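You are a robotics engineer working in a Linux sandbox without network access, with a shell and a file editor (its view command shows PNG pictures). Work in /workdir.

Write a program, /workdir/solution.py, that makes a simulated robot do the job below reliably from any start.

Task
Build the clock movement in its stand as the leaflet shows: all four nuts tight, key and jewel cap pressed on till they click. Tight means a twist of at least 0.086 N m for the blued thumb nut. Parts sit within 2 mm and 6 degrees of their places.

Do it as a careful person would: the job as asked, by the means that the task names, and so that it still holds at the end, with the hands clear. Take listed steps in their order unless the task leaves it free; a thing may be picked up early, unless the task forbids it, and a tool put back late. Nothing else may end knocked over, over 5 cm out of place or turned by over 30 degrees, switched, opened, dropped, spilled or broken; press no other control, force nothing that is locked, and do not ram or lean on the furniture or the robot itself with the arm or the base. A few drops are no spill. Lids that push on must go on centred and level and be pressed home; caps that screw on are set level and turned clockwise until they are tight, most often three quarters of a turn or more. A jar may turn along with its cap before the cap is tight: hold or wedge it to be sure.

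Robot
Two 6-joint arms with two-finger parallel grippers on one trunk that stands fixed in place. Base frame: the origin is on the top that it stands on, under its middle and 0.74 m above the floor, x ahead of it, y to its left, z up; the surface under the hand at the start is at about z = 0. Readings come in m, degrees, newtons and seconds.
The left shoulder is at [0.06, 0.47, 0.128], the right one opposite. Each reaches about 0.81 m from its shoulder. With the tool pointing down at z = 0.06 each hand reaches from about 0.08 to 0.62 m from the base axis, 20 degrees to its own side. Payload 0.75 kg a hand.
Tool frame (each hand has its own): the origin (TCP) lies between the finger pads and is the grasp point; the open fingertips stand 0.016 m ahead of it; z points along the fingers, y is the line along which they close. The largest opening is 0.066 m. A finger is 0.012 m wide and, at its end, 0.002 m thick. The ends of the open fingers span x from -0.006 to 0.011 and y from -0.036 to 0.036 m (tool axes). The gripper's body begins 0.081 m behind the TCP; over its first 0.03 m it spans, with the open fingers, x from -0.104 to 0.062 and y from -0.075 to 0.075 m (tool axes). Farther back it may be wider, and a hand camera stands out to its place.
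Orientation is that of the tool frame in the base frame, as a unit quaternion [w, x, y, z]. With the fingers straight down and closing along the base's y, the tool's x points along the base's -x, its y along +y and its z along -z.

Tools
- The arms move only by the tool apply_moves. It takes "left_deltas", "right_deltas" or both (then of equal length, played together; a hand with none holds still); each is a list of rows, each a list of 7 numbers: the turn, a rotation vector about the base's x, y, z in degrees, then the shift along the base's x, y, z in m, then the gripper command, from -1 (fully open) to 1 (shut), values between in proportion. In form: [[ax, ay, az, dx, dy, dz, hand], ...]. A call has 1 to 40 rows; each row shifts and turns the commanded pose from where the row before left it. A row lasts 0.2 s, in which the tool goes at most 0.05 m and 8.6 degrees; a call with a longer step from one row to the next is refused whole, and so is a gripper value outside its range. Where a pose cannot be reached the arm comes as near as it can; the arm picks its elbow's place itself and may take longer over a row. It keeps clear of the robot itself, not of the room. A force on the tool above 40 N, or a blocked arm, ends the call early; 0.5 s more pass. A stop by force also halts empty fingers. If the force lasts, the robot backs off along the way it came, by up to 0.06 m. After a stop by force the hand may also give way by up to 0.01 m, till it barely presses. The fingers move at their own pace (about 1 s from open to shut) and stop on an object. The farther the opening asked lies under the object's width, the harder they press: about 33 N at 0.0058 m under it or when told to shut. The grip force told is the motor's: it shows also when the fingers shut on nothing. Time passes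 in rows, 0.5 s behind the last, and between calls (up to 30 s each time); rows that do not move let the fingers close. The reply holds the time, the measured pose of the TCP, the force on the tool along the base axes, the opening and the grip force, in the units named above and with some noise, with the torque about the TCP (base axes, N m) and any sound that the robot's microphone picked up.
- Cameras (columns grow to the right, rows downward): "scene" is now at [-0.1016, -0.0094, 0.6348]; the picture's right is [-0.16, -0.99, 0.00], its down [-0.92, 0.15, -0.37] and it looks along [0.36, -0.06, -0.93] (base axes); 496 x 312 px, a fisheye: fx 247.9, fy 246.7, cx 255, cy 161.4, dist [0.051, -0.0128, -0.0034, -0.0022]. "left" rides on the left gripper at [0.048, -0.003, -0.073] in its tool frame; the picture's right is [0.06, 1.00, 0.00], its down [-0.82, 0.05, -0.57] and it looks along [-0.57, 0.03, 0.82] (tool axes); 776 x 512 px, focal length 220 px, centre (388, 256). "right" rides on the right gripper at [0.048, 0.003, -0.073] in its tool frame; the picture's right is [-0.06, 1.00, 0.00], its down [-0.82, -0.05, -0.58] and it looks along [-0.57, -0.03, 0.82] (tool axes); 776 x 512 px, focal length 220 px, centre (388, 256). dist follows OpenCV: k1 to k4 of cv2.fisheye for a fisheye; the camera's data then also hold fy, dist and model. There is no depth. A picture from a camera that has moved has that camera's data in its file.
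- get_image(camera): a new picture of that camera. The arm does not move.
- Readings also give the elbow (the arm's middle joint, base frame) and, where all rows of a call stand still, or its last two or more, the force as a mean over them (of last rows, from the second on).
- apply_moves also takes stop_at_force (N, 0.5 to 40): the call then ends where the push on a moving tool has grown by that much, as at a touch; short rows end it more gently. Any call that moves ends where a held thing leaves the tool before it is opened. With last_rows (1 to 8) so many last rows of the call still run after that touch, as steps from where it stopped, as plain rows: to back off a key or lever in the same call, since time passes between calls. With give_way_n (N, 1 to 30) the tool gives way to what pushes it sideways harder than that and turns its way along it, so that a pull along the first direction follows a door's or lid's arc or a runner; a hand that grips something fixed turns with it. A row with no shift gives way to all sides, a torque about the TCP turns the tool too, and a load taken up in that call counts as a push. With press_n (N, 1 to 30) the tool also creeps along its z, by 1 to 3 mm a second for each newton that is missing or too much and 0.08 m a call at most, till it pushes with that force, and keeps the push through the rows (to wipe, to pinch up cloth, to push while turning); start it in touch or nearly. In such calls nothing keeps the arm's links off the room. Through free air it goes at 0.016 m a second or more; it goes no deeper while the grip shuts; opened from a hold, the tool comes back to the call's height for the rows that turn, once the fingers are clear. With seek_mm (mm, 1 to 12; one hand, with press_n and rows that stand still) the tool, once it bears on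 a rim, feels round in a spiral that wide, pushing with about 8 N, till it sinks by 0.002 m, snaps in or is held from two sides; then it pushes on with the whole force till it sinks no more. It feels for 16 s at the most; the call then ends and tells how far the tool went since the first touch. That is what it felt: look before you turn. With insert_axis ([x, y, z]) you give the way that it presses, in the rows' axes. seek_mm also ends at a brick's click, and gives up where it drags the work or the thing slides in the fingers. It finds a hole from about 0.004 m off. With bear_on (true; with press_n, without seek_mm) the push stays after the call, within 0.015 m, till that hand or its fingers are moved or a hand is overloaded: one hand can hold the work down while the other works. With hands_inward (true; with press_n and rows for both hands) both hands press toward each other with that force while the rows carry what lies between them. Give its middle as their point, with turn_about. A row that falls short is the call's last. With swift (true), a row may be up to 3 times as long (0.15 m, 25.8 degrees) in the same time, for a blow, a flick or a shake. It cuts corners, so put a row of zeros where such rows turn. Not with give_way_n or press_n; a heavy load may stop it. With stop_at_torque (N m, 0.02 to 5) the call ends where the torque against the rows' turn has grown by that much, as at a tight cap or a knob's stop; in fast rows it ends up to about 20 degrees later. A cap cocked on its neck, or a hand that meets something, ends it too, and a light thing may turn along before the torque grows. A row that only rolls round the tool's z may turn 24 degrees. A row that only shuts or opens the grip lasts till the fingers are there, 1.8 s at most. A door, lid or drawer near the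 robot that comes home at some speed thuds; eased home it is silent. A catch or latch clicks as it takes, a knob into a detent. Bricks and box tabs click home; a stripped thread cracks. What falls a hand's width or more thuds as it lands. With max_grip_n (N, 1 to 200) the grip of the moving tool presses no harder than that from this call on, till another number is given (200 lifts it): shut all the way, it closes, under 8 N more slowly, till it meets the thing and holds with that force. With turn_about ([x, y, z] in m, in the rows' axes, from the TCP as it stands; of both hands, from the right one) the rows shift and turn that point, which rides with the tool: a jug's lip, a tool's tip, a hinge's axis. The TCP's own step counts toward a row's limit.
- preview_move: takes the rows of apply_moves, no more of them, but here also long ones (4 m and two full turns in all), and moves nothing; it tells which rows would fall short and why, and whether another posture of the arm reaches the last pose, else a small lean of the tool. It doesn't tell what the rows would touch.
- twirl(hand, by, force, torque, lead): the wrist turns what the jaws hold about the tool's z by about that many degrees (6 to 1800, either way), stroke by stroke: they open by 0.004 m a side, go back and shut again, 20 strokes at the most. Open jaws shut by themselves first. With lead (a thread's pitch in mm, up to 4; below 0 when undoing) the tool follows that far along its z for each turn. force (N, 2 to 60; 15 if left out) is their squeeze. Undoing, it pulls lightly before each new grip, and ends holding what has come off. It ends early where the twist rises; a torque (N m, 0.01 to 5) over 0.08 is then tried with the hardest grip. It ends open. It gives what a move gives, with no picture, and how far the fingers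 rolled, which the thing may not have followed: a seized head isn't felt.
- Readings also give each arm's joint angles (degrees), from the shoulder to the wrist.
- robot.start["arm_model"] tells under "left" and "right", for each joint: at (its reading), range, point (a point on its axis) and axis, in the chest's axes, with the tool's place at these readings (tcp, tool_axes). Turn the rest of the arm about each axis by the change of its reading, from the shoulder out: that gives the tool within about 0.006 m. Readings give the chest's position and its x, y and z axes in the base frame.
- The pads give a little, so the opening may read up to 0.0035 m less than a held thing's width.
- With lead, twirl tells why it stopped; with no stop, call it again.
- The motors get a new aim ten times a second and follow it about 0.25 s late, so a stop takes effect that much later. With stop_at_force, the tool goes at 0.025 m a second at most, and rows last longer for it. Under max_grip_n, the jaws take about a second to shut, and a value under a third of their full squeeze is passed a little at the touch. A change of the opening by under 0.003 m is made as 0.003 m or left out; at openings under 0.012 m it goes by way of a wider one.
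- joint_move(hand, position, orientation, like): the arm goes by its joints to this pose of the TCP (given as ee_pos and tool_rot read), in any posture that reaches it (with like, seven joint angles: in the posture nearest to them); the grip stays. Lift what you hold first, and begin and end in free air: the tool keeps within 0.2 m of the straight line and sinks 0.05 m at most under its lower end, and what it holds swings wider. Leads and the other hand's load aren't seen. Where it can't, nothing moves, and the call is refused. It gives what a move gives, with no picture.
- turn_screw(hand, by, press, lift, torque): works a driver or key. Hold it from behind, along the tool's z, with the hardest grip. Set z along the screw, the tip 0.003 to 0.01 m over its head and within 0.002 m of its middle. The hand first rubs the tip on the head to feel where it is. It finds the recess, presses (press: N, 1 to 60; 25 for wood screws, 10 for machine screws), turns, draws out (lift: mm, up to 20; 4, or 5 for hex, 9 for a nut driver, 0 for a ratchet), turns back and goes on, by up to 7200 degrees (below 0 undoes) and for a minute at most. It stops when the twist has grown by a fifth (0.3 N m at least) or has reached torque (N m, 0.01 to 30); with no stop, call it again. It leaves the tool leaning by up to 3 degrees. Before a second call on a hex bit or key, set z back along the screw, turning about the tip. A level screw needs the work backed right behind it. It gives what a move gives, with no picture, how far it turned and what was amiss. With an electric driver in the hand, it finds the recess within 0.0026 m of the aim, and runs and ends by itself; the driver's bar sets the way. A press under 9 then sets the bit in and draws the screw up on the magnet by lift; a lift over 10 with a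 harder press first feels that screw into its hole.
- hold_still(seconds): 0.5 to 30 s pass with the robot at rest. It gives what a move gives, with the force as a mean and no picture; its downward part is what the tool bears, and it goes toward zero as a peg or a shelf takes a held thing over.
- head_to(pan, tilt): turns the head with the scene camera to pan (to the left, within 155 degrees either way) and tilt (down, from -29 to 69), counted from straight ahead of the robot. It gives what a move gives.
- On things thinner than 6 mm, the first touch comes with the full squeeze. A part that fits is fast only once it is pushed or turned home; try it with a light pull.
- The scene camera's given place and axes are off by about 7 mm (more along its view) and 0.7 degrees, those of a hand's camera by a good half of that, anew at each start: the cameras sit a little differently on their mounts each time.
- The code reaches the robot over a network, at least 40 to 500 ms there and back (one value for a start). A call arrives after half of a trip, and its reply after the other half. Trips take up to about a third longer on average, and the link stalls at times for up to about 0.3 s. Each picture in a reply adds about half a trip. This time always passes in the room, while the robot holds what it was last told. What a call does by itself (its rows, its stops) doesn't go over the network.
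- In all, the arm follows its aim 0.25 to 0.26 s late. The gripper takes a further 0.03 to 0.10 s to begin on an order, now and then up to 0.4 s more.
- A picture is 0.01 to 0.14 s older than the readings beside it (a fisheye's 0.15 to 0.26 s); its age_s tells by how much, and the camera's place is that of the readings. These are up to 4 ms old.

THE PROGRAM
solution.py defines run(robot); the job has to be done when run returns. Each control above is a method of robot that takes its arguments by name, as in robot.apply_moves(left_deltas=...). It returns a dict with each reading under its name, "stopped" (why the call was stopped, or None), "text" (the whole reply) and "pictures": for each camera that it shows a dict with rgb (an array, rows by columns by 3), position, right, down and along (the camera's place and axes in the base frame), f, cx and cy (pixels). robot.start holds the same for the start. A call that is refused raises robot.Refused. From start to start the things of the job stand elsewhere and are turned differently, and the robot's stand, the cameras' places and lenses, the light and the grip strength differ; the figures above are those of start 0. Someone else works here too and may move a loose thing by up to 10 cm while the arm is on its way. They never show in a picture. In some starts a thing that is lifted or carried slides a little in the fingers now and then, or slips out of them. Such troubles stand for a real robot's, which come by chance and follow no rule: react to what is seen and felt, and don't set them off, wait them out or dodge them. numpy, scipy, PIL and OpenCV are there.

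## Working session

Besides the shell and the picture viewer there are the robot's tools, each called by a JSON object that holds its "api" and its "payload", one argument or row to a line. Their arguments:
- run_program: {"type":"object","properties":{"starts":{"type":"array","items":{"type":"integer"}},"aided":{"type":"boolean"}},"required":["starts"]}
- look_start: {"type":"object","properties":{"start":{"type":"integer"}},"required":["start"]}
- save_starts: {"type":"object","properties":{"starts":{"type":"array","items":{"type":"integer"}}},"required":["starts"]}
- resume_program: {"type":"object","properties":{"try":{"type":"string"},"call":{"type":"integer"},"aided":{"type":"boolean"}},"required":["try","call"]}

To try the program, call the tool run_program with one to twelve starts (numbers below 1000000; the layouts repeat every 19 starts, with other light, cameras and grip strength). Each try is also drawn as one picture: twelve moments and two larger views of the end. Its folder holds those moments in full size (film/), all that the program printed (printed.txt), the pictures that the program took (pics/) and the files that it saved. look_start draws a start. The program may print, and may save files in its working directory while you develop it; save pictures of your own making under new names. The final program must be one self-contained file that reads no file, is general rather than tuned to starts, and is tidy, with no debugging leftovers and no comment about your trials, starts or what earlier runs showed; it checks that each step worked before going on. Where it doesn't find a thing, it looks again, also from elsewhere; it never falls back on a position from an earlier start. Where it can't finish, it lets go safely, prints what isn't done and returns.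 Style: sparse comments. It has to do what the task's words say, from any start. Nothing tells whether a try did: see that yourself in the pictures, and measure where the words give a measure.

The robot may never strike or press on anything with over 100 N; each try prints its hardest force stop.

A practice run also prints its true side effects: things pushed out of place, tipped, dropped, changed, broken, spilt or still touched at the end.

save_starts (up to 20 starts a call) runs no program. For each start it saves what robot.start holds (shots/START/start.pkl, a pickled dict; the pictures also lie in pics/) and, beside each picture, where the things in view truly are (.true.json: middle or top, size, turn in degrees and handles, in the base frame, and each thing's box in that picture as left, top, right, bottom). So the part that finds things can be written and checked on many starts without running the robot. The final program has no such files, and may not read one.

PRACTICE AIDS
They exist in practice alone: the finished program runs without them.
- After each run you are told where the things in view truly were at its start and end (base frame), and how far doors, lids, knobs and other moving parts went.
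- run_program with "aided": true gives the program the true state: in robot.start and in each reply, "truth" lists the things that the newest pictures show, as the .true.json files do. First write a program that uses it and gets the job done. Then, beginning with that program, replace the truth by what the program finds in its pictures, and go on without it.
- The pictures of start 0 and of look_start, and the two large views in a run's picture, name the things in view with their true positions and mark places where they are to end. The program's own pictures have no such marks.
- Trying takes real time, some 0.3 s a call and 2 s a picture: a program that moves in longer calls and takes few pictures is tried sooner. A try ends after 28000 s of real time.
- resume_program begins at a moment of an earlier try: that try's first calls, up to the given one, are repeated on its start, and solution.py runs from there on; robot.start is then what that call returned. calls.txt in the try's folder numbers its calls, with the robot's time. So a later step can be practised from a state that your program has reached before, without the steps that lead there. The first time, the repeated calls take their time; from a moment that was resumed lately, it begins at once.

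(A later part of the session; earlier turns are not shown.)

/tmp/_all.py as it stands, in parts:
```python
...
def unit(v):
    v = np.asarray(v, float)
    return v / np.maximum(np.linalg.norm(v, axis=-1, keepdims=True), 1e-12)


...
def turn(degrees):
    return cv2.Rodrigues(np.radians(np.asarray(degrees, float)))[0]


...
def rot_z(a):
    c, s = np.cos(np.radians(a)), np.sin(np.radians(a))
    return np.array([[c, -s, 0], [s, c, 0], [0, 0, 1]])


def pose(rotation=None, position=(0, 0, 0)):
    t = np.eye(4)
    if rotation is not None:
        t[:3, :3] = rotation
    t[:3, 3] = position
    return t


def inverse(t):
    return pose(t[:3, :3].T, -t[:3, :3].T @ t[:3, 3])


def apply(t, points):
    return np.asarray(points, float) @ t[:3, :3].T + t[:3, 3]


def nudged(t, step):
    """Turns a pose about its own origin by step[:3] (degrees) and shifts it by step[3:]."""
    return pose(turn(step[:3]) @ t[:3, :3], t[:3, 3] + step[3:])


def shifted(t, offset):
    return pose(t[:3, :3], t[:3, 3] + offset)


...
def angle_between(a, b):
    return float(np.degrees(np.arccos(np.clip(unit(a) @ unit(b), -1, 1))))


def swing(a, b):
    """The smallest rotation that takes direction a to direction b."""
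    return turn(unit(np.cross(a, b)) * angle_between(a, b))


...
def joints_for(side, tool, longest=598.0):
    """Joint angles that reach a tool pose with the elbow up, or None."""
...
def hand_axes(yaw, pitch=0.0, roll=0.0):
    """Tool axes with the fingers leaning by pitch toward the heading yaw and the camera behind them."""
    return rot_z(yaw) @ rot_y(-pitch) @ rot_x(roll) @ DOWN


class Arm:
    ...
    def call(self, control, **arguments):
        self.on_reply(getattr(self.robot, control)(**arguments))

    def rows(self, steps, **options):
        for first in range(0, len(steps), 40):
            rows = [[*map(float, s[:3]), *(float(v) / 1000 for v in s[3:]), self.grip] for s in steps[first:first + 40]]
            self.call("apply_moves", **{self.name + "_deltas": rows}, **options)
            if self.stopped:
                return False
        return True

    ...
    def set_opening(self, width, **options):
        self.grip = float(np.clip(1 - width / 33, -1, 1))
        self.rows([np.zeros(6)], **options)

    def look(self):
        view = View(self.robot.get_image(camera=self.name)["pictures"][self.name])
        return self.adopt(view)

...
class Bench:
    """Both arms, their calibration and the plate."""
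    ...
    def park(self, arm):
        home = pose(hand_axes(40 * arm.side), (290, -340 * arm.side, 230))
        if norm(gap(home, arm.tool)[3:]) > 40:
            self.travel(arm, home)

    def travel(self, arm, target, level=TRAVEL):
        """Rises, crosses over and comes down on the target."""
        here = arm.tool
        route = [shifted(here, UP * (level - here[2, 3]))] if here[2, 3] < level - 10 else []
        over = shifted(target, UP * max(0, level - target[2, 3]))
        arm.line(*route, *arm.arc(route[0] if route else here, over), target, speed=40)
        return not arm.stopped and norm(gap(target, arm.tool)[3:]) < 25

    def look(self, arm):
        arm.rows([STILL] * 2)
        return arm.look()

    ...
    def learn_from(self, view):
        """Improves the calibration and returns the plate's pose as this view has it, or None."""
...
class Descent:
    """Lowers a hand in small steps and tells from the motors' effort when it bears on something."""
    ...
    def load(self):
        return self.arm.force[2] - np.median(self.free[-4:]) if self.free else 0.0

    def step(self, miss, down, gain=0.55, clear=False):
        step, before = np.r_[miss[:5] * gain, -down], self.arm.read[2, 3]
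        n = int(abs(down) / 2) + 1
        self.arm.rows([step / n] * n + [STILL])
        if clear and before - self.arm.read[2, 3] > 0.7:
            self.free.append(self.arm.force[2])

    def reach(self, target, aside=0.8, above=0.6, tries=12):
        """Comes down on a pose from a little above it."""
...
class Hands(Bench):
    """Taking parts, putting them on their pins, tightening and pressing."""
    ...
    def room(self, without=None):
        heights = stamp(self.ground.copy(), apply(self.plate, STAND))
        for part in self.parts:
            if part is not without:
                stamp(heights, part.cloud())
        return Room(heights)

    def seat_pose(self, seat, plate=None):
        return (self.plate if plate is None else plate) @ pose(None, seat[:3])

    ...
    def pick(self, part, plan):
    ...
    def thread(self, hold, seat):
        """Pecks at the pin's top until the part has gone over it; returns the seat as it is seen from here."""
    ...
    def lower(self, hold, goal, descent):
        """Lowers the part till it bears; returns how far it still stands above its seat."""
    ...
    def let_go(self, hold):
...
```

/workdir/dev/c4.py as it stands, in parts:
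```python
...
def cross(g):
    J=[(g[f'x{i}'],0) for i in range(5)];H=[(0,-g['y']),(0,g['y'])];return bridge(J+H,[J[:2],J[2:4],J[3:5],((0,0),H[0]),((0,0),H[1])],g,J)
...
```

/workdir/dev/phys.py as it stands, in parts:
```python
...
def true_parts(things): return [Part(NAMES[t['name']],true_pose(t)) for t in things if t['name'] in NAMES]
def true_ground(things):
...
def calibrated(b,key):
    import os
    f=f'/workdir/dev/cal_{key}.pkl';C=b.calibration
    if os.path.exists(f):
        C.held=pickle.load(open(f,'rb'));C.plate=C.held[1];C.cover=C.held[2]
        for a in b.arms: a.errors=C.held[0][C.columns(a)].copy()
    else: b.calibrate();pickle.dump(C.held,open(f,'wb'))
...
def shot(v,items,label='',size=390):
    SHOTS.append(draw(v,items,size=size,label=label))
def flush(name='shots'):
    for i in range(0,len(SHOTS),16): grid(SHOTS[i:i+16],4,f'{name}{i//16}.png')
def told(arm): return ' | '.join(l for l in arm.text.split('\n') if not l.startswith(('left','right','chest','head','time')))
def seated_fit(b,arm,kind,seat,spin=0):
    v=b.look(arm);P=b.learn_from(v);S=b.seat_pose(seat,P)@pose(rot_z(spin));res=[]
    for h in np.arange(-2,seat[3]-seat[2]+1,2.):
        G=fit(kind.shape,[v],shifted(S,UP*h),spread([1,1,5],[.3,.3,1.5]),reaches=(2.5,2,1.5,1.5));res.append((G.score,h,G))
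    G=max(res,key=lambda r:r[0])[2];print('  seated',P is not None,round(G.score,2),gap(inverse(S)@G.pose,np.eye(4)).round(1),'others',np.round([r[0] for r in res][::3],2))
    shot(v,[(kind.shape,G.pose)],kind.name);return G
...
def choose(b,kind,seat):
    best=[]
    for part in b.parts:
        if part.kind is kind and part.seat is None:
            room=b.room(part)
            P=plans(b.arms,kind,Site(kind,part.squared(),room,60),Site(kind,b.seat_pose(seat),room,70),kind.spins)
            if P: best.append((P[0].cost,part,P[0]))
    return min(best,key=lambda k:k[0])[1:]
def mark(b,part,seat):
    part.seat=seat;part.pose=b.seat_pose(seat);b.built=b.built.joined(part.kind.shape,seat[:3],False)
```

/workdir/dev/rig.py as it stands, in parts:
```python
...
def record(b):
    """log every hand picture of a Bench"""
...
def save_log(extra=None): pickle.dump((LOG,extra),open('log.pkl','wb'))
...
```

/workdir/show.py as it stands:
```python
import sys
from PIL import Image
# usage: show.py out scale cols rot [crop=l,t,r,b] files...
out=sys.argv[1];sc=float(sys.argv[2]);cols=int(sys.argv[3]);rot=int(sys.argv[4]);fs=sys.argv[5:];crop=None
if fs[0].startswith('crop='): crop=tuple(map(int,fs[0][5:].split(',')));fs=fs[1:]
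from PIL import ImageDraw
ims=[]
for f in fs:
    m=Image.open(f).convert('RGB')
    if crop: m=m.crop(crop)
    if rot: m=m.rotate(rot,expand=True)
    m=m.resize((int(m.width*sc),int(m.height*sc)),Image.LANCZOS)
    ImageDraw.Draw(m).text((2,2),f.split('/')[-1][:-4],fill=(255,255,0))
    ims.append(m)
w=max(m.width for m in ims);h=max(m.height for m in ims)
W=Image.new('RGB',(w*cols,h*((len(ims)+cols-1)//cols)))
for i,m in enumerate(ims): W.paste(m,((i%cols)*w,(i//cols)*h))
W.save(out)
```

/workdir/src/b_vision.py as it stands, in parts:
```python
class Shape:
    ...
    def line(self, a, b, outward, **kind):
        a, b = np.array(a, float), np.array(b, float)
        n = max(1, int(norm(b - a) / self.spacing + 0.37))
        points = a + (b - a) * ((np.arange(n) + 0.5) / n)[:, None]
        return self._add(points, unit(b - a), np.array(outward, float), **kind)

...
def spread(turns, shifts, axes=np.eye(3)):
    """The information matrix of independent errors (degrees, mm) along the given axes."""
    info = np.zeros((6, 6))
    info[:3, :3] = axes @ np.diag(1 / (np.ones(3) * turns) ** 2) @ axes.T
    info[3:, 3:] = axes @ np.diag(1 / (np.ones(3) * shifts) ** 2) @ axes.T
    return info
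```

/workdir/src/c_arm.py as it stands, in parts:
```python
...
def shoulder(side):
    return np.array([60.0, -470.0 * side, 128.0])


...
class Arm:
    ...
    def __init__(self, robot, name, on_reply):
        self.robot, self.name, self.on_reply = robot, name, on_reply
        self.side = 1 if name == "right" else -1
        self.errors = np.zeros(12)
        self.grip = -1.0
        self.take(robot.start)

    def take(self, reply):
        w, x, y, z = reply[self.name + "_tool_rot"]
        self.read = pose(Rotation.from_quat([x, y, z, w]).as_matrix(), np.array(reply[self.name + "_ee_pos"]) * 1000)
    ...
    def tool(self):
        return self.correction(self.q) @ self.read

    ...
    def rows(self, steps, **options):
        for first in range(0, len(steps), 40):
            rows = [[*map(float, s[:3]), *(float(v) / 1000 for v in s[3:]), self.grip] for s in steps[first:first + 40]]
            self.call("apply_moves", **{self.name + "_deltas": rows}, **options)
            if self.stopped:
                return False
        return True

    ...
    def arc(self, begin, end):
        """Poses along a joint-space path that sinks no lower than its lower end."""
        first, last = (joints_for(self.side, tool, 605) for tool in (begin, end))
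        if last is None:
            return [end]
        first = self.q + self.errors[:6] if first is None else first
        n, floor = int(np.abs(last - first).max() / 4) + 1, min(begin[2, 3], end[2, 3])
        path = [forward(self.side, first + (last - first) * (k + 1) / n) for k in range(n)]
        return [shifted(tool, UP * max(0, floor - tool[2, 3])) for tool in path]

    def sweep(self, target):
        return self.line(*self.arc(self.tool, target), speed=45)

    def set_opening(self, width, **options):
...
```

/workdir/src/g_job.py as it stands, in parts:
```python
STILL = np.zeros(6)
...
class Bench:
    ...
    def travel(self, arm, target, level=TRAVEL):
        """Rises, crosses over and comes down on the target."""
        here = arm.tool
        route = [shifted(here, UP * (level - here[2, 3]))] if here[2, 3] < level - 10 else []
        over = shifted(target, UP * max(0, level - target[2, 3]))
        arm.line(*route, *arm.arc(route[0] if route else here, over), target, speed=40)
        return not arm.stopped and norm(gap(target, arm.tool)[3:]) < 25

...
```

View /workdir/runs/012_start6/shots0.png

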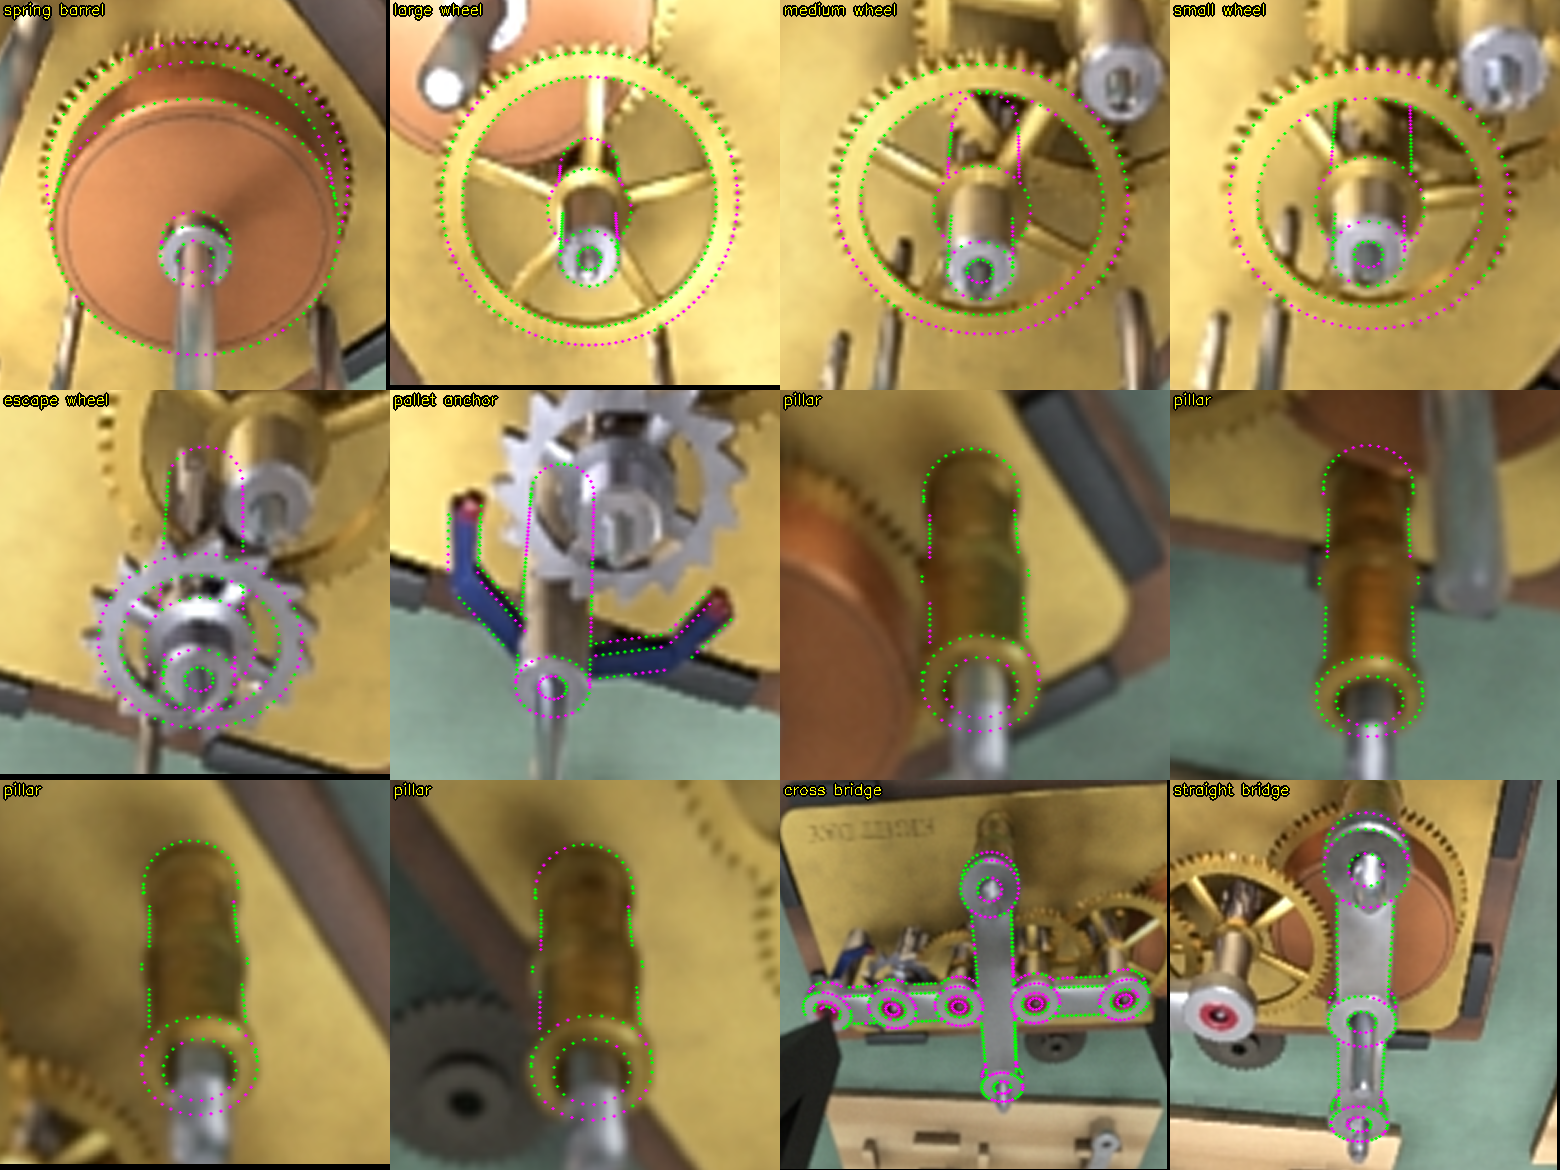

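```bash
cd /workdir; cat >> dev/phys.py <<'EOF'
def resumed(robot,key,n):
    b=Hands(robot);record(b);calibrated(b,key)
    things=pickle.load(open(f'/workdir/runs/009_start{key}/log.pkl','rb'))[1];b.parts=true_parts(things);b.ground=true_ground(things)
    steps=[(k,s) for k in ORDER for s in k.seats]
    for kind,seat in steps[:n]: mark(b,choose(b,kind,seat)[0],seat)
    return b,steps[n:]
def quiet(*keep):
    import load
    load.note=lambda *w: print(*w) if w[0].strip() in keep else None
EOF
cat > solution.py <<'EOF'
import sys; sys.path.insert(0,'/workdir/dev')
from phys import *
def run(robot):
    b,steps=resumed(robot,6,12);quiet('lower','reach')
    try:
      for kind,seat in steps[:2]:
        t=time.time();part,plan=choose(b,kind,seat);arm=plan.arm
        print(kind.name,arm.name,round(plan.cost,1),plan.grasp.pitch,plan.opening,plan.release,round(time.time()-t,1))
        hold=b.pick(part,plan);goal,d=b.thread(hold,seat);b.lower(hold,goal,d);b.let_go(hold)
        G=seated_fit(b,arm,kind,seat,plan.spin);room=b.room(part);mark(b,part,seat)
        opts=[]
        for yaw in range(0,360,10):
            T=G.pose@pose(hand_axes(yaw),(0,0,6+15.3));q=joints_for(arm.side,T)
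            if q is not None: opts.append((abs(q[5]),yaw,T))
        T=min(opts)[2];b.travel(arm,shifted(T,UP*30),120);P=b.learn_from(b.look(arm));arm.set_opening(30)
        T=pose(T[:3,:3],apply(P,[*seat[:2],(inverse(P)@G.pose)[2,3]+21.3]));d=Descent(arm);print(' at',d.reach(T,.5),arm.q)
        for k in range(3):
            arm.call('twirl',hand=arm.name,by=360,force=15,torque=.11,lead=1.0);print(' twirl',told(arm),gap(arm.tool,T),arm.width,arm.q[5]);v=b.look(arm)
            F=fit(kind.shape,[v],G.pose,spread([1,1,5],[.5,.5,3]));shot(v,[(kind.shape,F.pose)],'twirl');print('  z',F.score,(inverse(P)@F.pose)[:3,3])
            if 'tight' in arm.text or 'torque' in told(arm): break
        arm.set_opening(35);arm.line(shifted(arm.tool,UP*45),speed=7);arm.set_opening(66);seated_fit(b,arm,kind,seat)
    finally: save_log();flush()
EOF
```

```text
(no output)
```

{"api": "resume_program", "payload": {
  "try": "012_start6",
  "call": 620
}}

```text
start 6: the program crashed; ended at 1069 s after 159 calls; force stops 0; side effects: none; picture: runs/013_start6/film.png
truly, at the start (base frame, m): spring barrel middle [0.13, 0.078, 0.01], turned 97.0 degrees; large clock wheel middle [0.189, 0.347, 0.019], turned -147.0 degrees; medium clock wheel middle [0.385, 0.195, 0.027], turned 103.0 degrees; small clock wheel middle [0.192, 0.188, 0.019], turned -75.0 degrees; escape wheel middle [0.437, 0.308, 0.019], turned -173.0 degrees; pallet anchor middle [0.451, 0.102, 0.019], turned 8.0 degrees; brass pillar middle [0.191, -0.201, 0.027], turned 103.0 degrees; brass pillar middle [0.516, -0.23, 0.019], turned -1.0 degrees; brass pillar middle [0.317, -0.135, 0.019], turned -55.0 degrees; brass pillar middle [0.404, -0.3, 0.019], turned 13.0 degrees; straight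 bridge middle [0.447, 0.036, 0.02], turned -95.0 degrees; cross bridge middle [0.438, -0.061, 0.021], turned -95.0 degrees; ratchet wheel middle [0.358, 0.011, 0.004], turned -97.0 degrees; balance wheel middle [0.477, 0.18, 0.005], turned 83.0 degrees; blued thumb nut middle [0.477, -0.168, 0.006], turned -55.0 degrees; blued thumb nut middle [0.23, -0.293, 0.014], turned -10.0 degrees
truly, at the end (base frame, m): spring barrel middle [0.29, 0.05, 0.034], turned 128.0 degrees; large clock wheel middle [0.29, 0.021, 0.043], turned 133.0 degrees; medium clock wheel middle [0.289, -0.003, 0.043], turned 94.0 degrees; small clock wheel middle [0.29, -0.025, 0.043], turned -80.0 degrees; escape wheel middle [0.29, -0.044, 0.043], turned 170.0 degrees; pallet anchor middle [0.29, -0.059, 0.043], turned -93.0 degrees; brass pillar middle [0.322, 0.05, 0.043], turned 13.0 degrees; brass pillar middle [0.323, -0.014, 0.043], turned -53.0 degrees; brass pillar middle [0.256, 0.05, 0.043], turned 38.0 degrees; straight bridge middle [0.289, 0.05, 0.065], turned -90.0 degrees; cross bridge middle [0.29, -0.021, 0.065], turned -90.0 degrees; ratchet wheel middle [0.358, 0.011, 0.004], turned -97.0 degrees; balance wheel middle [0.477, 0.18, 0.005], turned 83.0 degrees; blued thumb nut middle [0.257, 0.05, 0.077], turned 101.0 degrees; blued thumb nut middle [0.323, 0.05, 0.077], turned 77.0 degrees; winding key middle [0.126, 0.18, 0.005], turned 0.0 degrees
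thumb nut right 0.5 20 32.5 32.5 0.6
   reach [-0.  -0.   0.3 -0.3  0.3  0.6] -0.4
   lower [ 1.1 -0.9  6.5] -3.0 [-2.4 -6.1  0.8]
   lower [ 0.5 -0.4  4.4] 8.9 [ 0.8  2.  12.7]
   lower [-0.1 -0.2  3.9] 12.4 [-0.6  0.  16.2]
  seated True 0.59 [-0.2  0.8 -0.   0.2 -0.1  4.3] others [0.29 0.58 0.14]
 at [ 0.13 -0.14 -0.11  1.59  0.82 -0.85] [69.6 45.8 44.3  0.7 89.5  2.3]
 twirl fingers rolled: 153.0 | strokes: 5 | stopped: the arm has no room for the strokes [  -1.9    -0.19 -173.2    -0.15   -2.94   -9.93] 17.9 175.2
  z 0.6110346810303459 [-50.24 -33.09  47.33]
 twirl fingers rolled: 73.0 | strokes: 4 | stopped: the arm has no room for the strokes [  -1.5     0.44 -161.47   -0.26   -1.55   -5.76] 18.2 163.6
  z 0.6763955418556615 [-49.7  -33.36  46.32]
 twirl fingers rolled: 13.0 | strokes: 3 | stopped: the arm has no room for the strokes [  -0.87    0.67 -159.53   -0.26   -1.18   -8.58] 17.9 161.6
  z 0.6701903566675345 [-49.86 -33.33  46.7 ]
  seated True 0.61 [ 0.1 -0.7  0.  -0.2  0.   4. ] others [0.39 0.61 0.56]
thumb nut right 1.3 20 32.5 32.5 0.5
   reach [-0.1 -0.1 -0.   0.7 -0.1  1.3] -2.9
   lower [0.4 0.1 5.9] -1.1 [ 8.2 19.5  0.3]
   lower [0.2 0.7 3.5] 0.8 [ 7.1 17.   2.2]
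   lower [0.  0.7 3.4] 4.0 [ 5.9 14.   5.4]
   lower [0.  0.8 3.4] 4.6 [ 4.1 12.7  6. ]
   lower [-0.2  0.9  3.4] 7.1 [ 5.3 10.7  8.5]
   lower [-0.5  1.2  3.3] 9.0 [ 2.3  8.7 10.4]
   lower [-0.8  1.4  3.3] 11.2 [ 1.8  4.9 12.6]
  seated True 0.71 [-0.7  0.4 -0.   0.2  0.1  4. ] others [0.24 0.71 0.17]
Traceback (most recent call last):
  File "solution.py", line 15, in run
    T=min(opts)[2];b.travel(arm,shifted(T,UP*30),120);P=b.learn_from(b.look(arm));arm.set_opening(30)
      ~~~^^^^^^
ValueError: min() iterable argument is empty
```

```bash
cd /workdir; grep -n -B1 -A1 twirl runs/013_start6/calls.txt | head -14; python show.py v/a.png 0.5 1 0 runs/013_start6/shots0.png; ls runs/013_start6/film | head -20
```

```text
691-691 880.6 s apply_moves
692:692 911.1 s twirl
693-693 912.3 s apply_moves
694-694 912.4 s get_image
695:695 946.3 s twirl
696-696 947.5 s apply_moves
697-697 947.6 s get_image
698:698 972.4 s twirl
699-699 973.5 s apply_moves
00_0s.png
01_37s.png
02_85s.png
03_120s.png
04_174s.png
05_243s.png
06_373s.png
07_514s.png
08_634s.png
09_740s.png
10_946s.png
11_1069s.png
```

View /workdir/v/a.png

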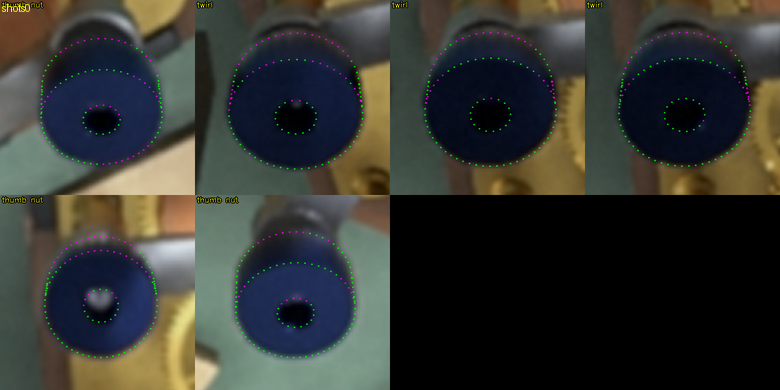

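```bash
cd /workdir; cat > solution.py <<'EOF'
import sys; sys.path.insert(0,'/workdir/dev')
from phys import *
def roll(arm,a,step=20,**o):
    n=int(abs(a)/step)+1;arm.rows([np.r_[arm.read[:3,2]*a/n,0,0,0]]*n,**o)
def run(robot):
    b,steps=resumed(robot,6,12);arm=b.arms[0];kind,seat=steps[0];arm.grip=1-30/33
    try:
        P=b.learn_from(b.look(arm));N=b.seat_pose(seat,P);rel=lambda:(inverse(N)@arm.tool)[:3,3].round(1)
        say=lambda s:print(s,'q',arm.q.round(1),rel(),'w',arm.width,'F',arm.force,'T',arm.torque,told(arm))
        say('start')
        roll(arm,-140);say('back')
        for k in range(5):
            arm.set_opening(0);say('shut')
            for i in range(4):
                roll(arm,70,stop_at_torque=.12);say(' roll')
                if arm.stopped: break
            stop=arm.stopped
            arm.set_opening(28);v=b.look(arm);F=fit(kind.shape,[v],shifted(N,UP*2),spread([1,1,5],[.5,.5,3]));print('  z',round(F.score,2),(inverse(N)@F.pose)[:3,3]);shot(v,[(kind.shape,F.pose)])
            if stop: break
            roll(arm,-140-arm.q[5]);say('back')
        arm.set_opening(35);arm.line(shifted(arm.tool,UP*45),speed=7);arm.set_opening(66);seated_fit(b,arm,kind,seat)
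    finally: save_log();flush()
EOF
```

```text
(no output)
```

{"api": "resume_program", "payload": {
  "try": "013_start6",
  "call": 691
}}

```text
start 6: the program ran to its end; ended at 942 s after 53 calls; force stops 0; side effects: mv nut0 is still touched; picture: runs/014_start6/film.png
truly, at the start (base frame, m): spring barrel middle [0.13, 0.078, 0.01], turned 97.0 degrees; large clock wheel middle [0.189, 0.347, 0.019], turned -147.0 degrees; medium clock wheel middle [0.385, 0.195, 0.027], turned 103.0 degrees; small clock wheel middle [0.192, 0.188, 0.019], turned -75.0 degrees; escape wheel middle [0.437, 0.308, 0.019], turned -173.0 degrees; pallet anchor middle [0.451, 0.102, 0.019], turned 8.0 degrees; brass pillar middle [0.191, -0.201, 0.027], turned 103.0 degrees; brass pillar middle [0.516, -0.23, 0.019], turned -1.0 degrees; brass pillar middle [0.317, -0.135, 0.019], turned -55.0 degrees; brass pillar middle [0.404, -0.3, 0.019], turned 13.0 degrees; straight bridge middle [0.447, 0.036, 0.02], turned -95.0 degrees; cross bridge middle [0.438, -0.061, 0.021], turned -95.0 degrees; ratchet wheel middle [0.358, 0.011, 0.004], turned -97.0 degrees; balance wheel middle [0.477, 0.18, 0.005], turned 83.0 degrees; blued thumb nut middle [0.477, -0.168, 0.006], turned -55.0 degrees; blued thumb nut middle [0.23, -0.293, 0.014], turned -10.0 degrees
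truly, at the end (base frame, m): spring barrel middle [0.29, 0.05, 0.034], turned 128.0 degrees; large clock wheel middle [0.29, 0.022, 0.043], turned 133.0 degrees; medium clock wheel middle [0.289, -0.002, 0.043], turned 94.0 degrees; small clock wheel middle [0.29, -0.024, 0.043], turned -80.0 degrees; escape wheel middle [0.29, -0.043, 0.043], turned 170.0 degrees; pallet anchor middle [0.29, -0.058, 0.043], turned -93.0 degrees; brass pillar middle [0.257, -0.013, 0.043], turned 101.0 degrees; brass pillar middle [0.323, -0.013, 0.043], turned -53.0 degrees; brass pillar middle [0.257, 0.051, 0.043], turned 38.0 degrees; straight bridge middle [0.29, 0.05, 0.065], turned -90.0 degrees; cross bridge middle [0.29, -0.02, 0.065], turned -90.0 degrees; ratchet wheel middle [0.358, 0.011, 0.004], turned -97.0 degrees; balance wheel middle [0.477, 0.18, 0.005], turned 83.0 degrees; blued thumb nut middle [0.257, 0.05, 0.077], turned -48.0 degrees; blued thumb nut middle [0.437, -0.211, 0.006], turned 112.0 degrees; winding key middle [0.126, 0.18, 0.005], turned 0.0 degrees
q [ 69.9  59.1  17.7  -0.9 110.4 175.1] [ 3.9 -0.5 35. ] w 0.0 F [-3.6 -9.4 -1.1] T [ 0.26 -0.04  0.06] 
 roll q [ 69.9  59.3  16.6  -0.9 111.2 175.4] [ 4.3 -0.7 38.3] w 0.0 F [ -4.8 -12.   -0.6] T [ 0.26 -0.17  0.02] 
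  z 0.65 [-0.21  0.45  2.55]
back q [ 69.6  60.   15.6   0.1 112.4  77.3] [ 6.1 -1.8 37.3] w 28.0 F [1.7 4.5 2.5] T [-0.34  0.03 -0.01] 
shut q [ 69.6  60.   15.6   0.1 112.4  76.9] [ 6.2 -1.8 36.9] w 0.0 F [-2.  -4.2 -0.6] T [ 0.25 -0.09  0.01] 
 roll q [ 69.8  61.7  11.7  -0.9 114.7 146.5] [ 7.2 -0.9 39.1] w 0.0 F [-0.3 -0.4  0.1] T [ 0.2   0.03 -0.04] 
 roll q [ 70.1  60.   16.6  -1.  113.  174.3] [ 9.7 -4.3 33.4] w 0.0 F [-1.8 -4.  -0.3] T [-0.28  0.19  0.04] 
 roll q [ 70.1  60.   16.5  -1.2 112.7 175. ] [ 8.6 -3.6 33. ] w 0.0 F [ 3.6 10.8  3.9] T [-0.29  0.23  0.  ] 
 roll q [ 70.1  60.   16.6  -1.2 112.6 175. ] [ 8.5 -3.5 33. ] w 0.0 F [ 2.4 10.2  2.4] T [-0.23  0.21  0.03] 
  z 0.64 [-0.37  0.45  3.04]
back q [ 69.2  59.5  17.3  -0.3 112.6  89.3] [12.   2.2 34.3] w 28.0 F [ 5.8 12.9  4.4] T [-0.21  0.07 -0.04] 
shut q [ 69.4  60.3  15.    0.1 114.3  89.1] [12.2 -1.3 37.7] w 0.0 F [-2.9 -9.8 -0.4] T [ 0.3  -0.06  0.  ] 
 roll q [ 69.6  61.5  12.7  -0.9 115.8 158.6] [13.1 -1.3 37.7] w 0.0 F [ 0.2 -1.9  1.7] T [0.1  0.08 0.01] 
 roll q [ 69.7  60.4  15.5  -1.1 114.6 172.6] [14.6 -1.4 35. ] w 0.0 F [0.4 3.1 2.1] T [-0.26  0.21  0.05] 
 roll q [ 69.7  58.9  19.9  -1.2 112.4 175.2] [15.8 -2.1 27.9] w 0.0 F [ 6.5 17.2  3.5] T [-0.29  0.13  0.02] 
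 roll q [ 69.7  59.3  19.4  -1.5 112.7 175.5] [16.2 -1.2 27.2] w 0.0 F [ 6.7 17.2  3.9] T [-0.24  0.23  0.01] 
  z 0.69 [-0.36 -0.16  3.59]
back q [ 68.9  61.   14.    0.4 116.1 112.8] [17.2  0.2 37. ] w 28.0 F [-2.2 -4.6  1.2] T [ 0.27 -0.2  -0.02] 
shut q [ 68.9  61.8  12.5   0.4 117.  112.5] [17.2  0.  36.9] w 0.0 F [ 0.2 -1.1  1.5] T [ 0.01 -0.06  0.  ] 
 roll q [ 69.2  60.7  15.1  -0.2 115.9 175.1] [18.4 -1.1 35.2] w 0.0 F [1.3 2.1 2.4] T [-0.28  0.1   0.01] 
 roll q [ 69.2  60.7  15.4  -0.2 115.9 175.1] [18.7 -1.4 34. ] w 0.0 F [1.4 1.6 0.9] T [-0.31  0.11  0.03] 
 roll q [ 69.2  59.9  19.4  -0.5 113.6 175.4] [19.9 -0.9 22. ] w 0.0 F [ 5.7 16.7 -0.7] T [-0.2   0.15  0.03] 
 roll q [ 69.2  59.6  20.2  -0.5 113.2 175.4] [20.3 -1.  21.2] w 0.0 F [ 8.  21.8 -0.6] T [-0.27  0.23 -0.01] 
  z 0.7 [-0.37 -0.38  3.39]
back q [ 68.6  61.3  13.9   1.2 117.4 104.9] [21.1 -1.2 35.8] w 28.0 F [-2.4 -5.4  0.5] T [ 0.25 -0.2  -0.04] 
  seated True 0.58 [ 0.1 -0.1  0.   0.1 -0.1  3.8] others [0.29 0.58 0.19]
```

```bash
cd /workdir; head -14 runs/014_start6/printed.txt | cut -c1-330
```

```text
start q [69.6 45.7 44.2  0.7 89.5  2.3] [ 0.3 -1.2 28.4] w 29.7 F [ 0.5 -0.3 -2.2] T [-0.01  0.04  0.03] 
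back q [  68.8   50.1   34.     2.3   98.2 -137.7] [ 0.5  0.8 39.5] w 29.7 F [ -7.4 -19.4  -4. ] T [ 0.29 -0.02  0.  ] 
shut q [  68.8   50.1   33.9    2.3   98.2 -138. ] [ 0.4  0.8 39.5] w 0.0 F [ -7.6 -19.5  -3.3] T [ 0.27 -0.13 -0.04] 
 roll q [ 69.2  51.6  31.1   1.4 100.5 -68. ] [ 0.2  0.2 39.2] w 0.0 F [ -7.7 -22.1  -4.1] T [ 0.23 -0.14 -0.02] 
 roll q [ 69.5  53.4  27.7   0.4 103.    2.4] [ 0.   0.5 39.5] w 0.0 F [ -7.7 -22.2  -4.7] T [ 0.26 -0.13  0.  ] 
 roll q [ 69.9  54.5  25.5  -0.6 104.4  72.3] [-0.2  0.3 39.7] w 0.0 F [ -8.5 -21.9  -4.6] T [ 0.34 -0.03  0.05] 
 roll q [ 70.2  58.2  19.2  -1.4 108.1 142.5] [-1.2  0.5 36.2] w 0.0 F [3.2 9.  2.9] T [-0.31  0.2   0.07] 
  z 0.64 [-0.18  0.5   4.14]
back q [ 69.7  59.8  15.1   0.6 111.   67.4] [-0.3 -1.5 40.3] w 28.0 F [-1.4 -2.8  1.2] T [ 0.28 -0.11 -0.01] 
shut q [ 69.7  59.7  15.5   0.6 110.9  67.3] [ 0.3 -1.7 39.1] w 0.0 F [0.4 2.7 3.2] T [-0.29  0.12  0.  ] 
 roll q [ 69.8  61.   13.1  -0.2 112.6 136.8] [ 2.2 -1.  39.2] w 0.0 F [-1.6 -2.7  3. ] T [0.07 0.09 0.  ] 
 roll q [ 69.9  60.7  13.7  -0.5 112.4 158. ] [ 2.5 -1.3 39. ] w 0.0 F [-1.5 -4.4  2. ] T [ 0.31 -0.01  0.07] 
 roll q [ 69.9  59.1  17.7  -0.9 110.4 175.1] [ 3.9 -0.5 35. ] w 0.0 F [-3.6 -9.4 -1.1] T [ 0.26 -0.04  0.06] 
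 roll q [ 69.9  59.3  16.6  -0.9 111.2 175.4] [ 4.3 -0.7 38.3] w 0.0 F [ -4.8 -12.   -0.6] T [ 0.26 -0.17  0.02] 
```

```bash
cd /workdir; python - <<'EOF'
def sub(f,a,b):
    s=open(f).read();assert a in s,(f,a);open(f,'w').write(s.replace(a,b,1))
sub('src/c_arm.py','''        self.take(robot.start)

''','''        self.take(robot.start)
        self.command = self.read

''')
sub('src/c_arm.py','''            if self.stopped:
                return False
''','''            for step in steps[first:first + 40]:
                self.command = nudged(self.command, step)
            if self.stopped:
                self.command = self.read
                return False
''')
EOF
cat > solution.py <<'EOF'
import sys; sys.path.insert(0,'/workdir/dev')
from phys import *
def roll(arm,a,step=20,**o):
    n=int(abs(a)/step)+1;arm.rows([np.r_[arm.command[:3,2]*a/n,0,0,0]]*n,**o)
def run(robot):
    b=Bench(robot);arm=b.arms[0];b.park(b.arms[1])
    def say(s):
        qc=joints_for(arm.side,arm.command,606)
        print(s,'q',arm.q.round(1),'lag',None if qc is None else (qc-joints_for(arm.side,arm.read,606)).round(1),arm.read[:3,3].round(1),'F',arm.force,'T',arm.torque[2],told(arm))
    say('start');print(robot.preview_move(right_deltas=[[0,0,0,0,0,0,-1]])['text'][:300])
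    for P in ((290,-80,100),(257,50,100)):
        T=pose(hand_axes(70),P);b.travel(arm,T);Descent(arm).reach(T);say('at')
        for a in (-140,140,140,-280,280,-140): roll(arm,a);say(f'roll {a}')
    b.travel(arm,pose(hand_axes(70),(290,-80,100)));say('at')
    arm.call('twirl',hand=arm.name,by=200,force=15,lead=1.0);say('twirl')
EOF
```

```text
(no output)
```

{"api": "run_program", "payload": {
  "starts": [6]
}}

```text
start 6: the program ran to its end; ended at 74 s after 35 calls; force stops 0; side effects: none; picture: runs/015_start6/film.png
truly, at the start (base frame, m): spring barrel middle [0.13, 0.078, 0.01], turned 97.0 degrees; large clock wheel middle [0.189, 0.347, 0.019], turned -147.0 degrees; medium clock wheel middle [0.385, 0.195, 0.027], turned 103.0 degrees; small clock wheel middle [0.192, 0.188, 0.019], turned -75.0 degrees; escape wheel middle [0.437, 0.308, 0.019], turned -173.0 degrees; pallet anchor middle [0.451, 0.102, 0.019], turned 8.0 degrees; brass pillar middle [0.191, -0.201, 0.027], turned 103.0 degrees; brass pillar middle [0.516, -0.23, 0.019], turned -1.0 degrees; brass pillar middle [0.317, -0.135, 0.019], turned -55.0 degrees; brass pillar middle [0.404, -0.3, 0.019], turned 13.0 degrees; straight bridge middle [0.447, 0.036, 0.02], turned -95.0 degrees; cross bridge middle [0.438, -0.061, 0.021], turned -95.0 degrees; ratchet wheel middle [0.358, 0.011, 0.004], turned -97.0 degrees; balance wheel middle [0.477, 0.18, 0.005], turned 83.0 degrees; blued thumb nut middle [0.477, -0.168, 0.006], turned -55.0 degrees; blued thumb nut middle [0.23, -0.293, 0.014], turned -10.0 degrees
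truly, at the end (base frame, m): spring barrel middle [0.13, 0.078, 0.01], turned 97.0 degrees; large clock wheel middle [0.189, 0.347, 0.019], turned -147.0 degrees; medium clock wheel middle [0.385, 0.195, 0.027], turned 103.0 degrees; small clock wheel middle [0.192, 0.188, 0.019], turned -75.0 degrees; escape wheel middle [0.437, 0.308, 0.019], turned -173.0 degrees; pallet anchor middle [0.451, 0.102, 0.019], turned 8.0 degrees; brass pillar middle [0.317, -0.135, 0.019], turned -55.0 degrees; brass pillar middle [0.404, -0.3, 0.019], turned 13.0 degrees; straight bridge middle [0.447, 0.036, 0.02], turned -95.0 degrees; cross bridge middle [0.438, -0.061, 0.021], turned -95.0 degrees; ratchet wheel middle [0.358, 0.011, 0.004], turned -97.0 degrees; balance wheel middle [0.477, 0.18, 0.005], turned 83.0 degrees; blued thumb nut middle [0.477, -0.168, 0.006], turned -55.0 degrees; blued thumb nut middle [0.437, -0.211, 0.006], turned 112.0 degrees; winding key middle [0.126, 0.18, 0.005], turned 0.0 degrees; jewel cap middle [0.432, -0.166, 0.004], turned -65.0 degrees
start q [ 51.7  17.2  58.1   0.  105.7  51.4] lag [ 0. -0.  0.  0. -0.  0.] [ 328.1 -131.2  273.8] F [-1.  -0.7 -1.4] T 0.01 
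every row is in reach
at q [ 59.6  21.7  85.3   0.   73.  -10.6] lag [ 0.5  0.6 -0.6 -1.3 -0.4  0.6] [289.7 -79.4  97.2] F [-1.3 -1.2  1.8] T -0.06 
roll -140 q [  60.2   22.8   83.8   -1.6   75.1 -149.4] lag [-0.1 -0.5  1.1  0.4 -2.7 -0.6] [290.1 -80.2  96.3] F [-2.4 -3.8  0.2] T 0.0 
roll 140 q [ 59.6  22.8  85.1  -0.1  73.  -11. ] lag [ 0.4 -0.5 -0.3 -1.2 -0.4  1.1] [289.6 -78.7  89.4] F [ 7.6 13.6  0.1] T -0.03 
roll 140 q [ 60.4  22.5  85.7  -2.2  72.8 130.5] lag [-0.4 -0.3 -0.8  1.  -0.4 -0.5] [289.4 -81.2  88.9] F [-1.8 -2.4 -4.3] T -0.02 
roll -280 q [  60.2   22.6   84.1   -1.8   74.9 -149.1] lag [-0.2 -0.3  0.8  0.6 -2.5 -0.8] [289.8 -80.5  96.5] F [-5.1 -8.5 -0.4] T 0.0 
roll 280 q [ 60.5  22.6  85.7  -2.2  73.  130.7] lag [-0.4 -0.3 -0.9  1.1 -0.5 -0.7] [289.  -81.5  88.6] F [-2.  -3.6 -3.6] T 0.05 
roll -140 q [ 59.8  22.5  85.9  -0.2  72.5 -10.4] lag [ 0.2 -0.2 -1.1 -0.9  0.   0.4] [287.9 -80.1  88.2] F [-1.3 -1.5 -3.6] T 0.05 
at q [69.2 45.3 43.5  0.3 90.9 -0.8] lag [  1.    2.7   7.   -1.2 -10.4   1.2] [256.4  50.3 103.1] F [3.3 9.3 2.1] T -0.03 
roll -140 q [  69.5   47.1   39.7   -1.    94.5 -139.9] lag [  0.7   0.9  10.8   0.  -14.    0.2] [258.1  49.  106.1] F [-0.9 -0.7  1.9] T -0.01 
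roll 140 q [69.2 46.4 43.6  0.2 91.  -1. ] lag [  1.    1.5   7.2  -1.1 -10.7   1.4] [256.5  49.2  92.2] F [ 0.1  1.8 -3.8] T -0.02 
roll 140 q [ 69.9  45.4  43.2  -2.   91.6 139.6] lag [  0.2   2.6   7.3   1.2 -11.1   0.7] [257.   48.4 103.6] F [ -4.7 -12.8  -4.1] T 0.05 
roll -280 q [  69.6   47.1   39.7   -1.2   94.4 -140.3] lag [  0.6   0.7  11.3   0.3 -14.3   0.6] [257.8  49.3 106.3] F [2.1 5.6 2.6] T -0.04 
roll 280 q [ 69.8  45.3  43.5  -1.9  91.4 139.5] lag [  0.3   2.5   7.3   1.  -11.2   0.8] [257.4  48.1 103.2] F [ -3.7 -11.9  -2.4] T -0.04 
roll -140 q [69.3 45.3 44.9  0.  90.2 -0.3] lag [ 0.8  2.6  5.8 -0.9 -9.8  0.7] [255.6  48.4  95.8] F [-2.7 -8.9 -4.9] T -0.01 
at q [ 69.2  53.2  15.5   0.  110.9  -0.6] lag [ -8.7 -26.9  73.1  -0.6 -47.1  -8.9] [257.6  50.6 169.5] F [-4.7 -8.8 -0.7] T -0.04 
twirl q [ 69.2  53.6  14.1   0.  111.4  -0.6] lag [ -8.6 -28.   75.7  -0.8 -48.3  -8.9] [257.9  51.3 172. ] F [-1.  -3.4  0.7] T -0.01 fingers rolled: 0.0 | strokes: 0 | stopped: the jaws are shut, and hold nothing
```

```bash
cd /workdir; python - <<'EOF'
def sub(f,a,b):
    s=open(f).read();assert a in s,(f,a);open(f,'w').write(s.replace(a,b,1))
sub('src/c_arm.py','''        self.command = self.read

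''','''        self.axis = -UP

''')
sub('src/c_arm.py','''            for step in steps[first:first + 40]:
                self.command = nudged(self.command, step)
            if self.stopped:
                self.command = self.read
                return False
''','''            for step in steps[first:first + 40]:
                self.axis = turn(step[:3]) @ self.axis
            if self.stopped or angle_between(self.axis, self.read[:3, 2]) > 6:
                self.axis = self.read[:3, 2]
            if self.stopped:
                return False
''')
sub('src/c_arm.py','''        return [shifted(tool, UP * max(0, floor - tool[2, 3])) for tool in path]

    def sweep(self, target):
        return self.line(*self.arc(self.tool, target), speed=45)
''','''        return [self.raised(tool, floor) for tool in path]

    def raised(self, tool, level):
        """The pose lifted to at least this level, leaning outward as far as the reach demands."""
        if tool[2, 3] >= level:
            return tool
        hinge = unit(np.cross(tool[:3, 3] - shoulder(self.side), UP))
        for lean in range(0, 45, 3):
            lifted = nudged(tool, np.r_[hinge * lean, 0, 0, level - tool[2, 3]])
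            if joints_for(self.side, lifted, 588) is not None:
                return lifted
        return shifted(tool, UP * (level - tool[2, 3]))

    def roll(self, angle, pace=22.0, **options):
        """Turns about the commanded tool axis, so that only the last joint moves."""
        n = int(abs(angle) / pace) + 1
        return self.rows([np.r_[self.axis * angle / n, 0, 0, 0]] * n, **options)

    def true_axis(self, angles):
        """Rolls through these joint angles and learns the commanded axis from the tool's wobble."""
        seen = []
        for angle in angles:
            self.roll(self.side * (angle - self.q[5]))
            seen.append(self.read[:3, :3])
        terms = np.vstack([np.c_[np.eye(2), axes[:2, :2]] for axes in seen])
        wobble = np.linalg.lstsq(terms, np.concatenate([axes[:2, 2] for axes in seen]), rcond=None)[0][2:]
        self.axis = unit(self.axis + seen[-1][:, :2] @ wobble)
        return np.degrees(wobble)
''')
sub('src/g_job.py','''        route = [shifted(here, UP * (level - here[2, 3]))] if here[2, 3] < level - 10 else []
        over = shifted(target, UP * max(0, level - target[2, 3]))
        arm.line(*route, *arm.arc(route[0] if route else here, over), target, speed=40)
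''','''        rise, sink = ([arm.raised(tool, z) for z in np.arange(level, tool[2, 3] + 5, -25)] for tool in (here, target))
        arm.line(*rise[::-1], *arm.arc((rise + [here])[0], (sink + [target])[0]), *sink[1:], target, speed=40)
''')
EOF
cat > solution.py <<'EOF'
import sys; sys.path.insert(0,'/workdir/dev')
from phys import *
def run(robot):
    b,steps=resumed(robot,6,12);kind,seat=steps[0]
    for a in b.arms: a.axis=a.read[:3,2]
    try:
        b.park(b.arms[0]);arm=b.arms[1];N=b.seat_pose(seat)
        T=N@pose(hand_axes(0),(0,0,24));T=T@pose(rot_z(arm.side*(130-joints_for(arm.side,T)[5])));print(joints_for(arm.side,T))
        b.travel(arm,shifted(T,UP*35),130);print(arm.q,arm.stopped)
        print('wobble',arm.true_axis((130,10,-110)),arm.true_axis((-110,10,130)))
        P=b.learn_from(b.look(arm));N=b.seat_pose(seat,P);rel=lambda:(inverse(N)@arm.tool)[:3,3].round(1)
        def nut(): return [(round(t['centre'][2]*1000),t['yaw']) for t in robot.get_image(camera=arm.name)['truth'] if 'nut' in t['name'] and t['centre'][2]>.05]
        say=lambda s:print(s,arm.q[5],rel(),'w',arm.width,'F',arm.force,'T',arm.torque[2],nut(),told(arm)[:150])
        arm.set_opening(30);T=pose(swing(arm.tool[:3,2],-N[:3,2])@arm.tool[:3,:3],apply(N,(0,0,24)));print(Descent(arm).reach(T,.6))
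        say('start')
        for k in range(4):
            arm.set_opening(0,max_grip_n=10);arm.rows([STILL]*3);say('shut')
            for i in range(4):
                arm.roll(65);say(' roll')
            arm.set_opening(28);v=b.look(arm);F=fit(kind.shape,[v],shifted(N,UP*2),spread([1,1,5],[.5,.5,3]));print('  z',round(F.score,2),(inverse(N)@F.pose)[:3,3]);shot(v,[(kind.shape,F.pose)])
            arm.roll(arm.side*(130-arm.q[5]));say('back')
    finally: save_log();flush()
EOF
grep -n get_image runs/013_start6/calls.txt | sed -n '100,130p' | tail -22 | tr '\n' ';'
```

```text
(no output)
```

```bash
cd /workdir; sed -n '655,692p' runs/013_start6/calls.txt | grep get_image | tr '\n' ';'
```

```text
656 838.9 s get_image;675 860.4 s get_image;678 864.4 s get_image;
```

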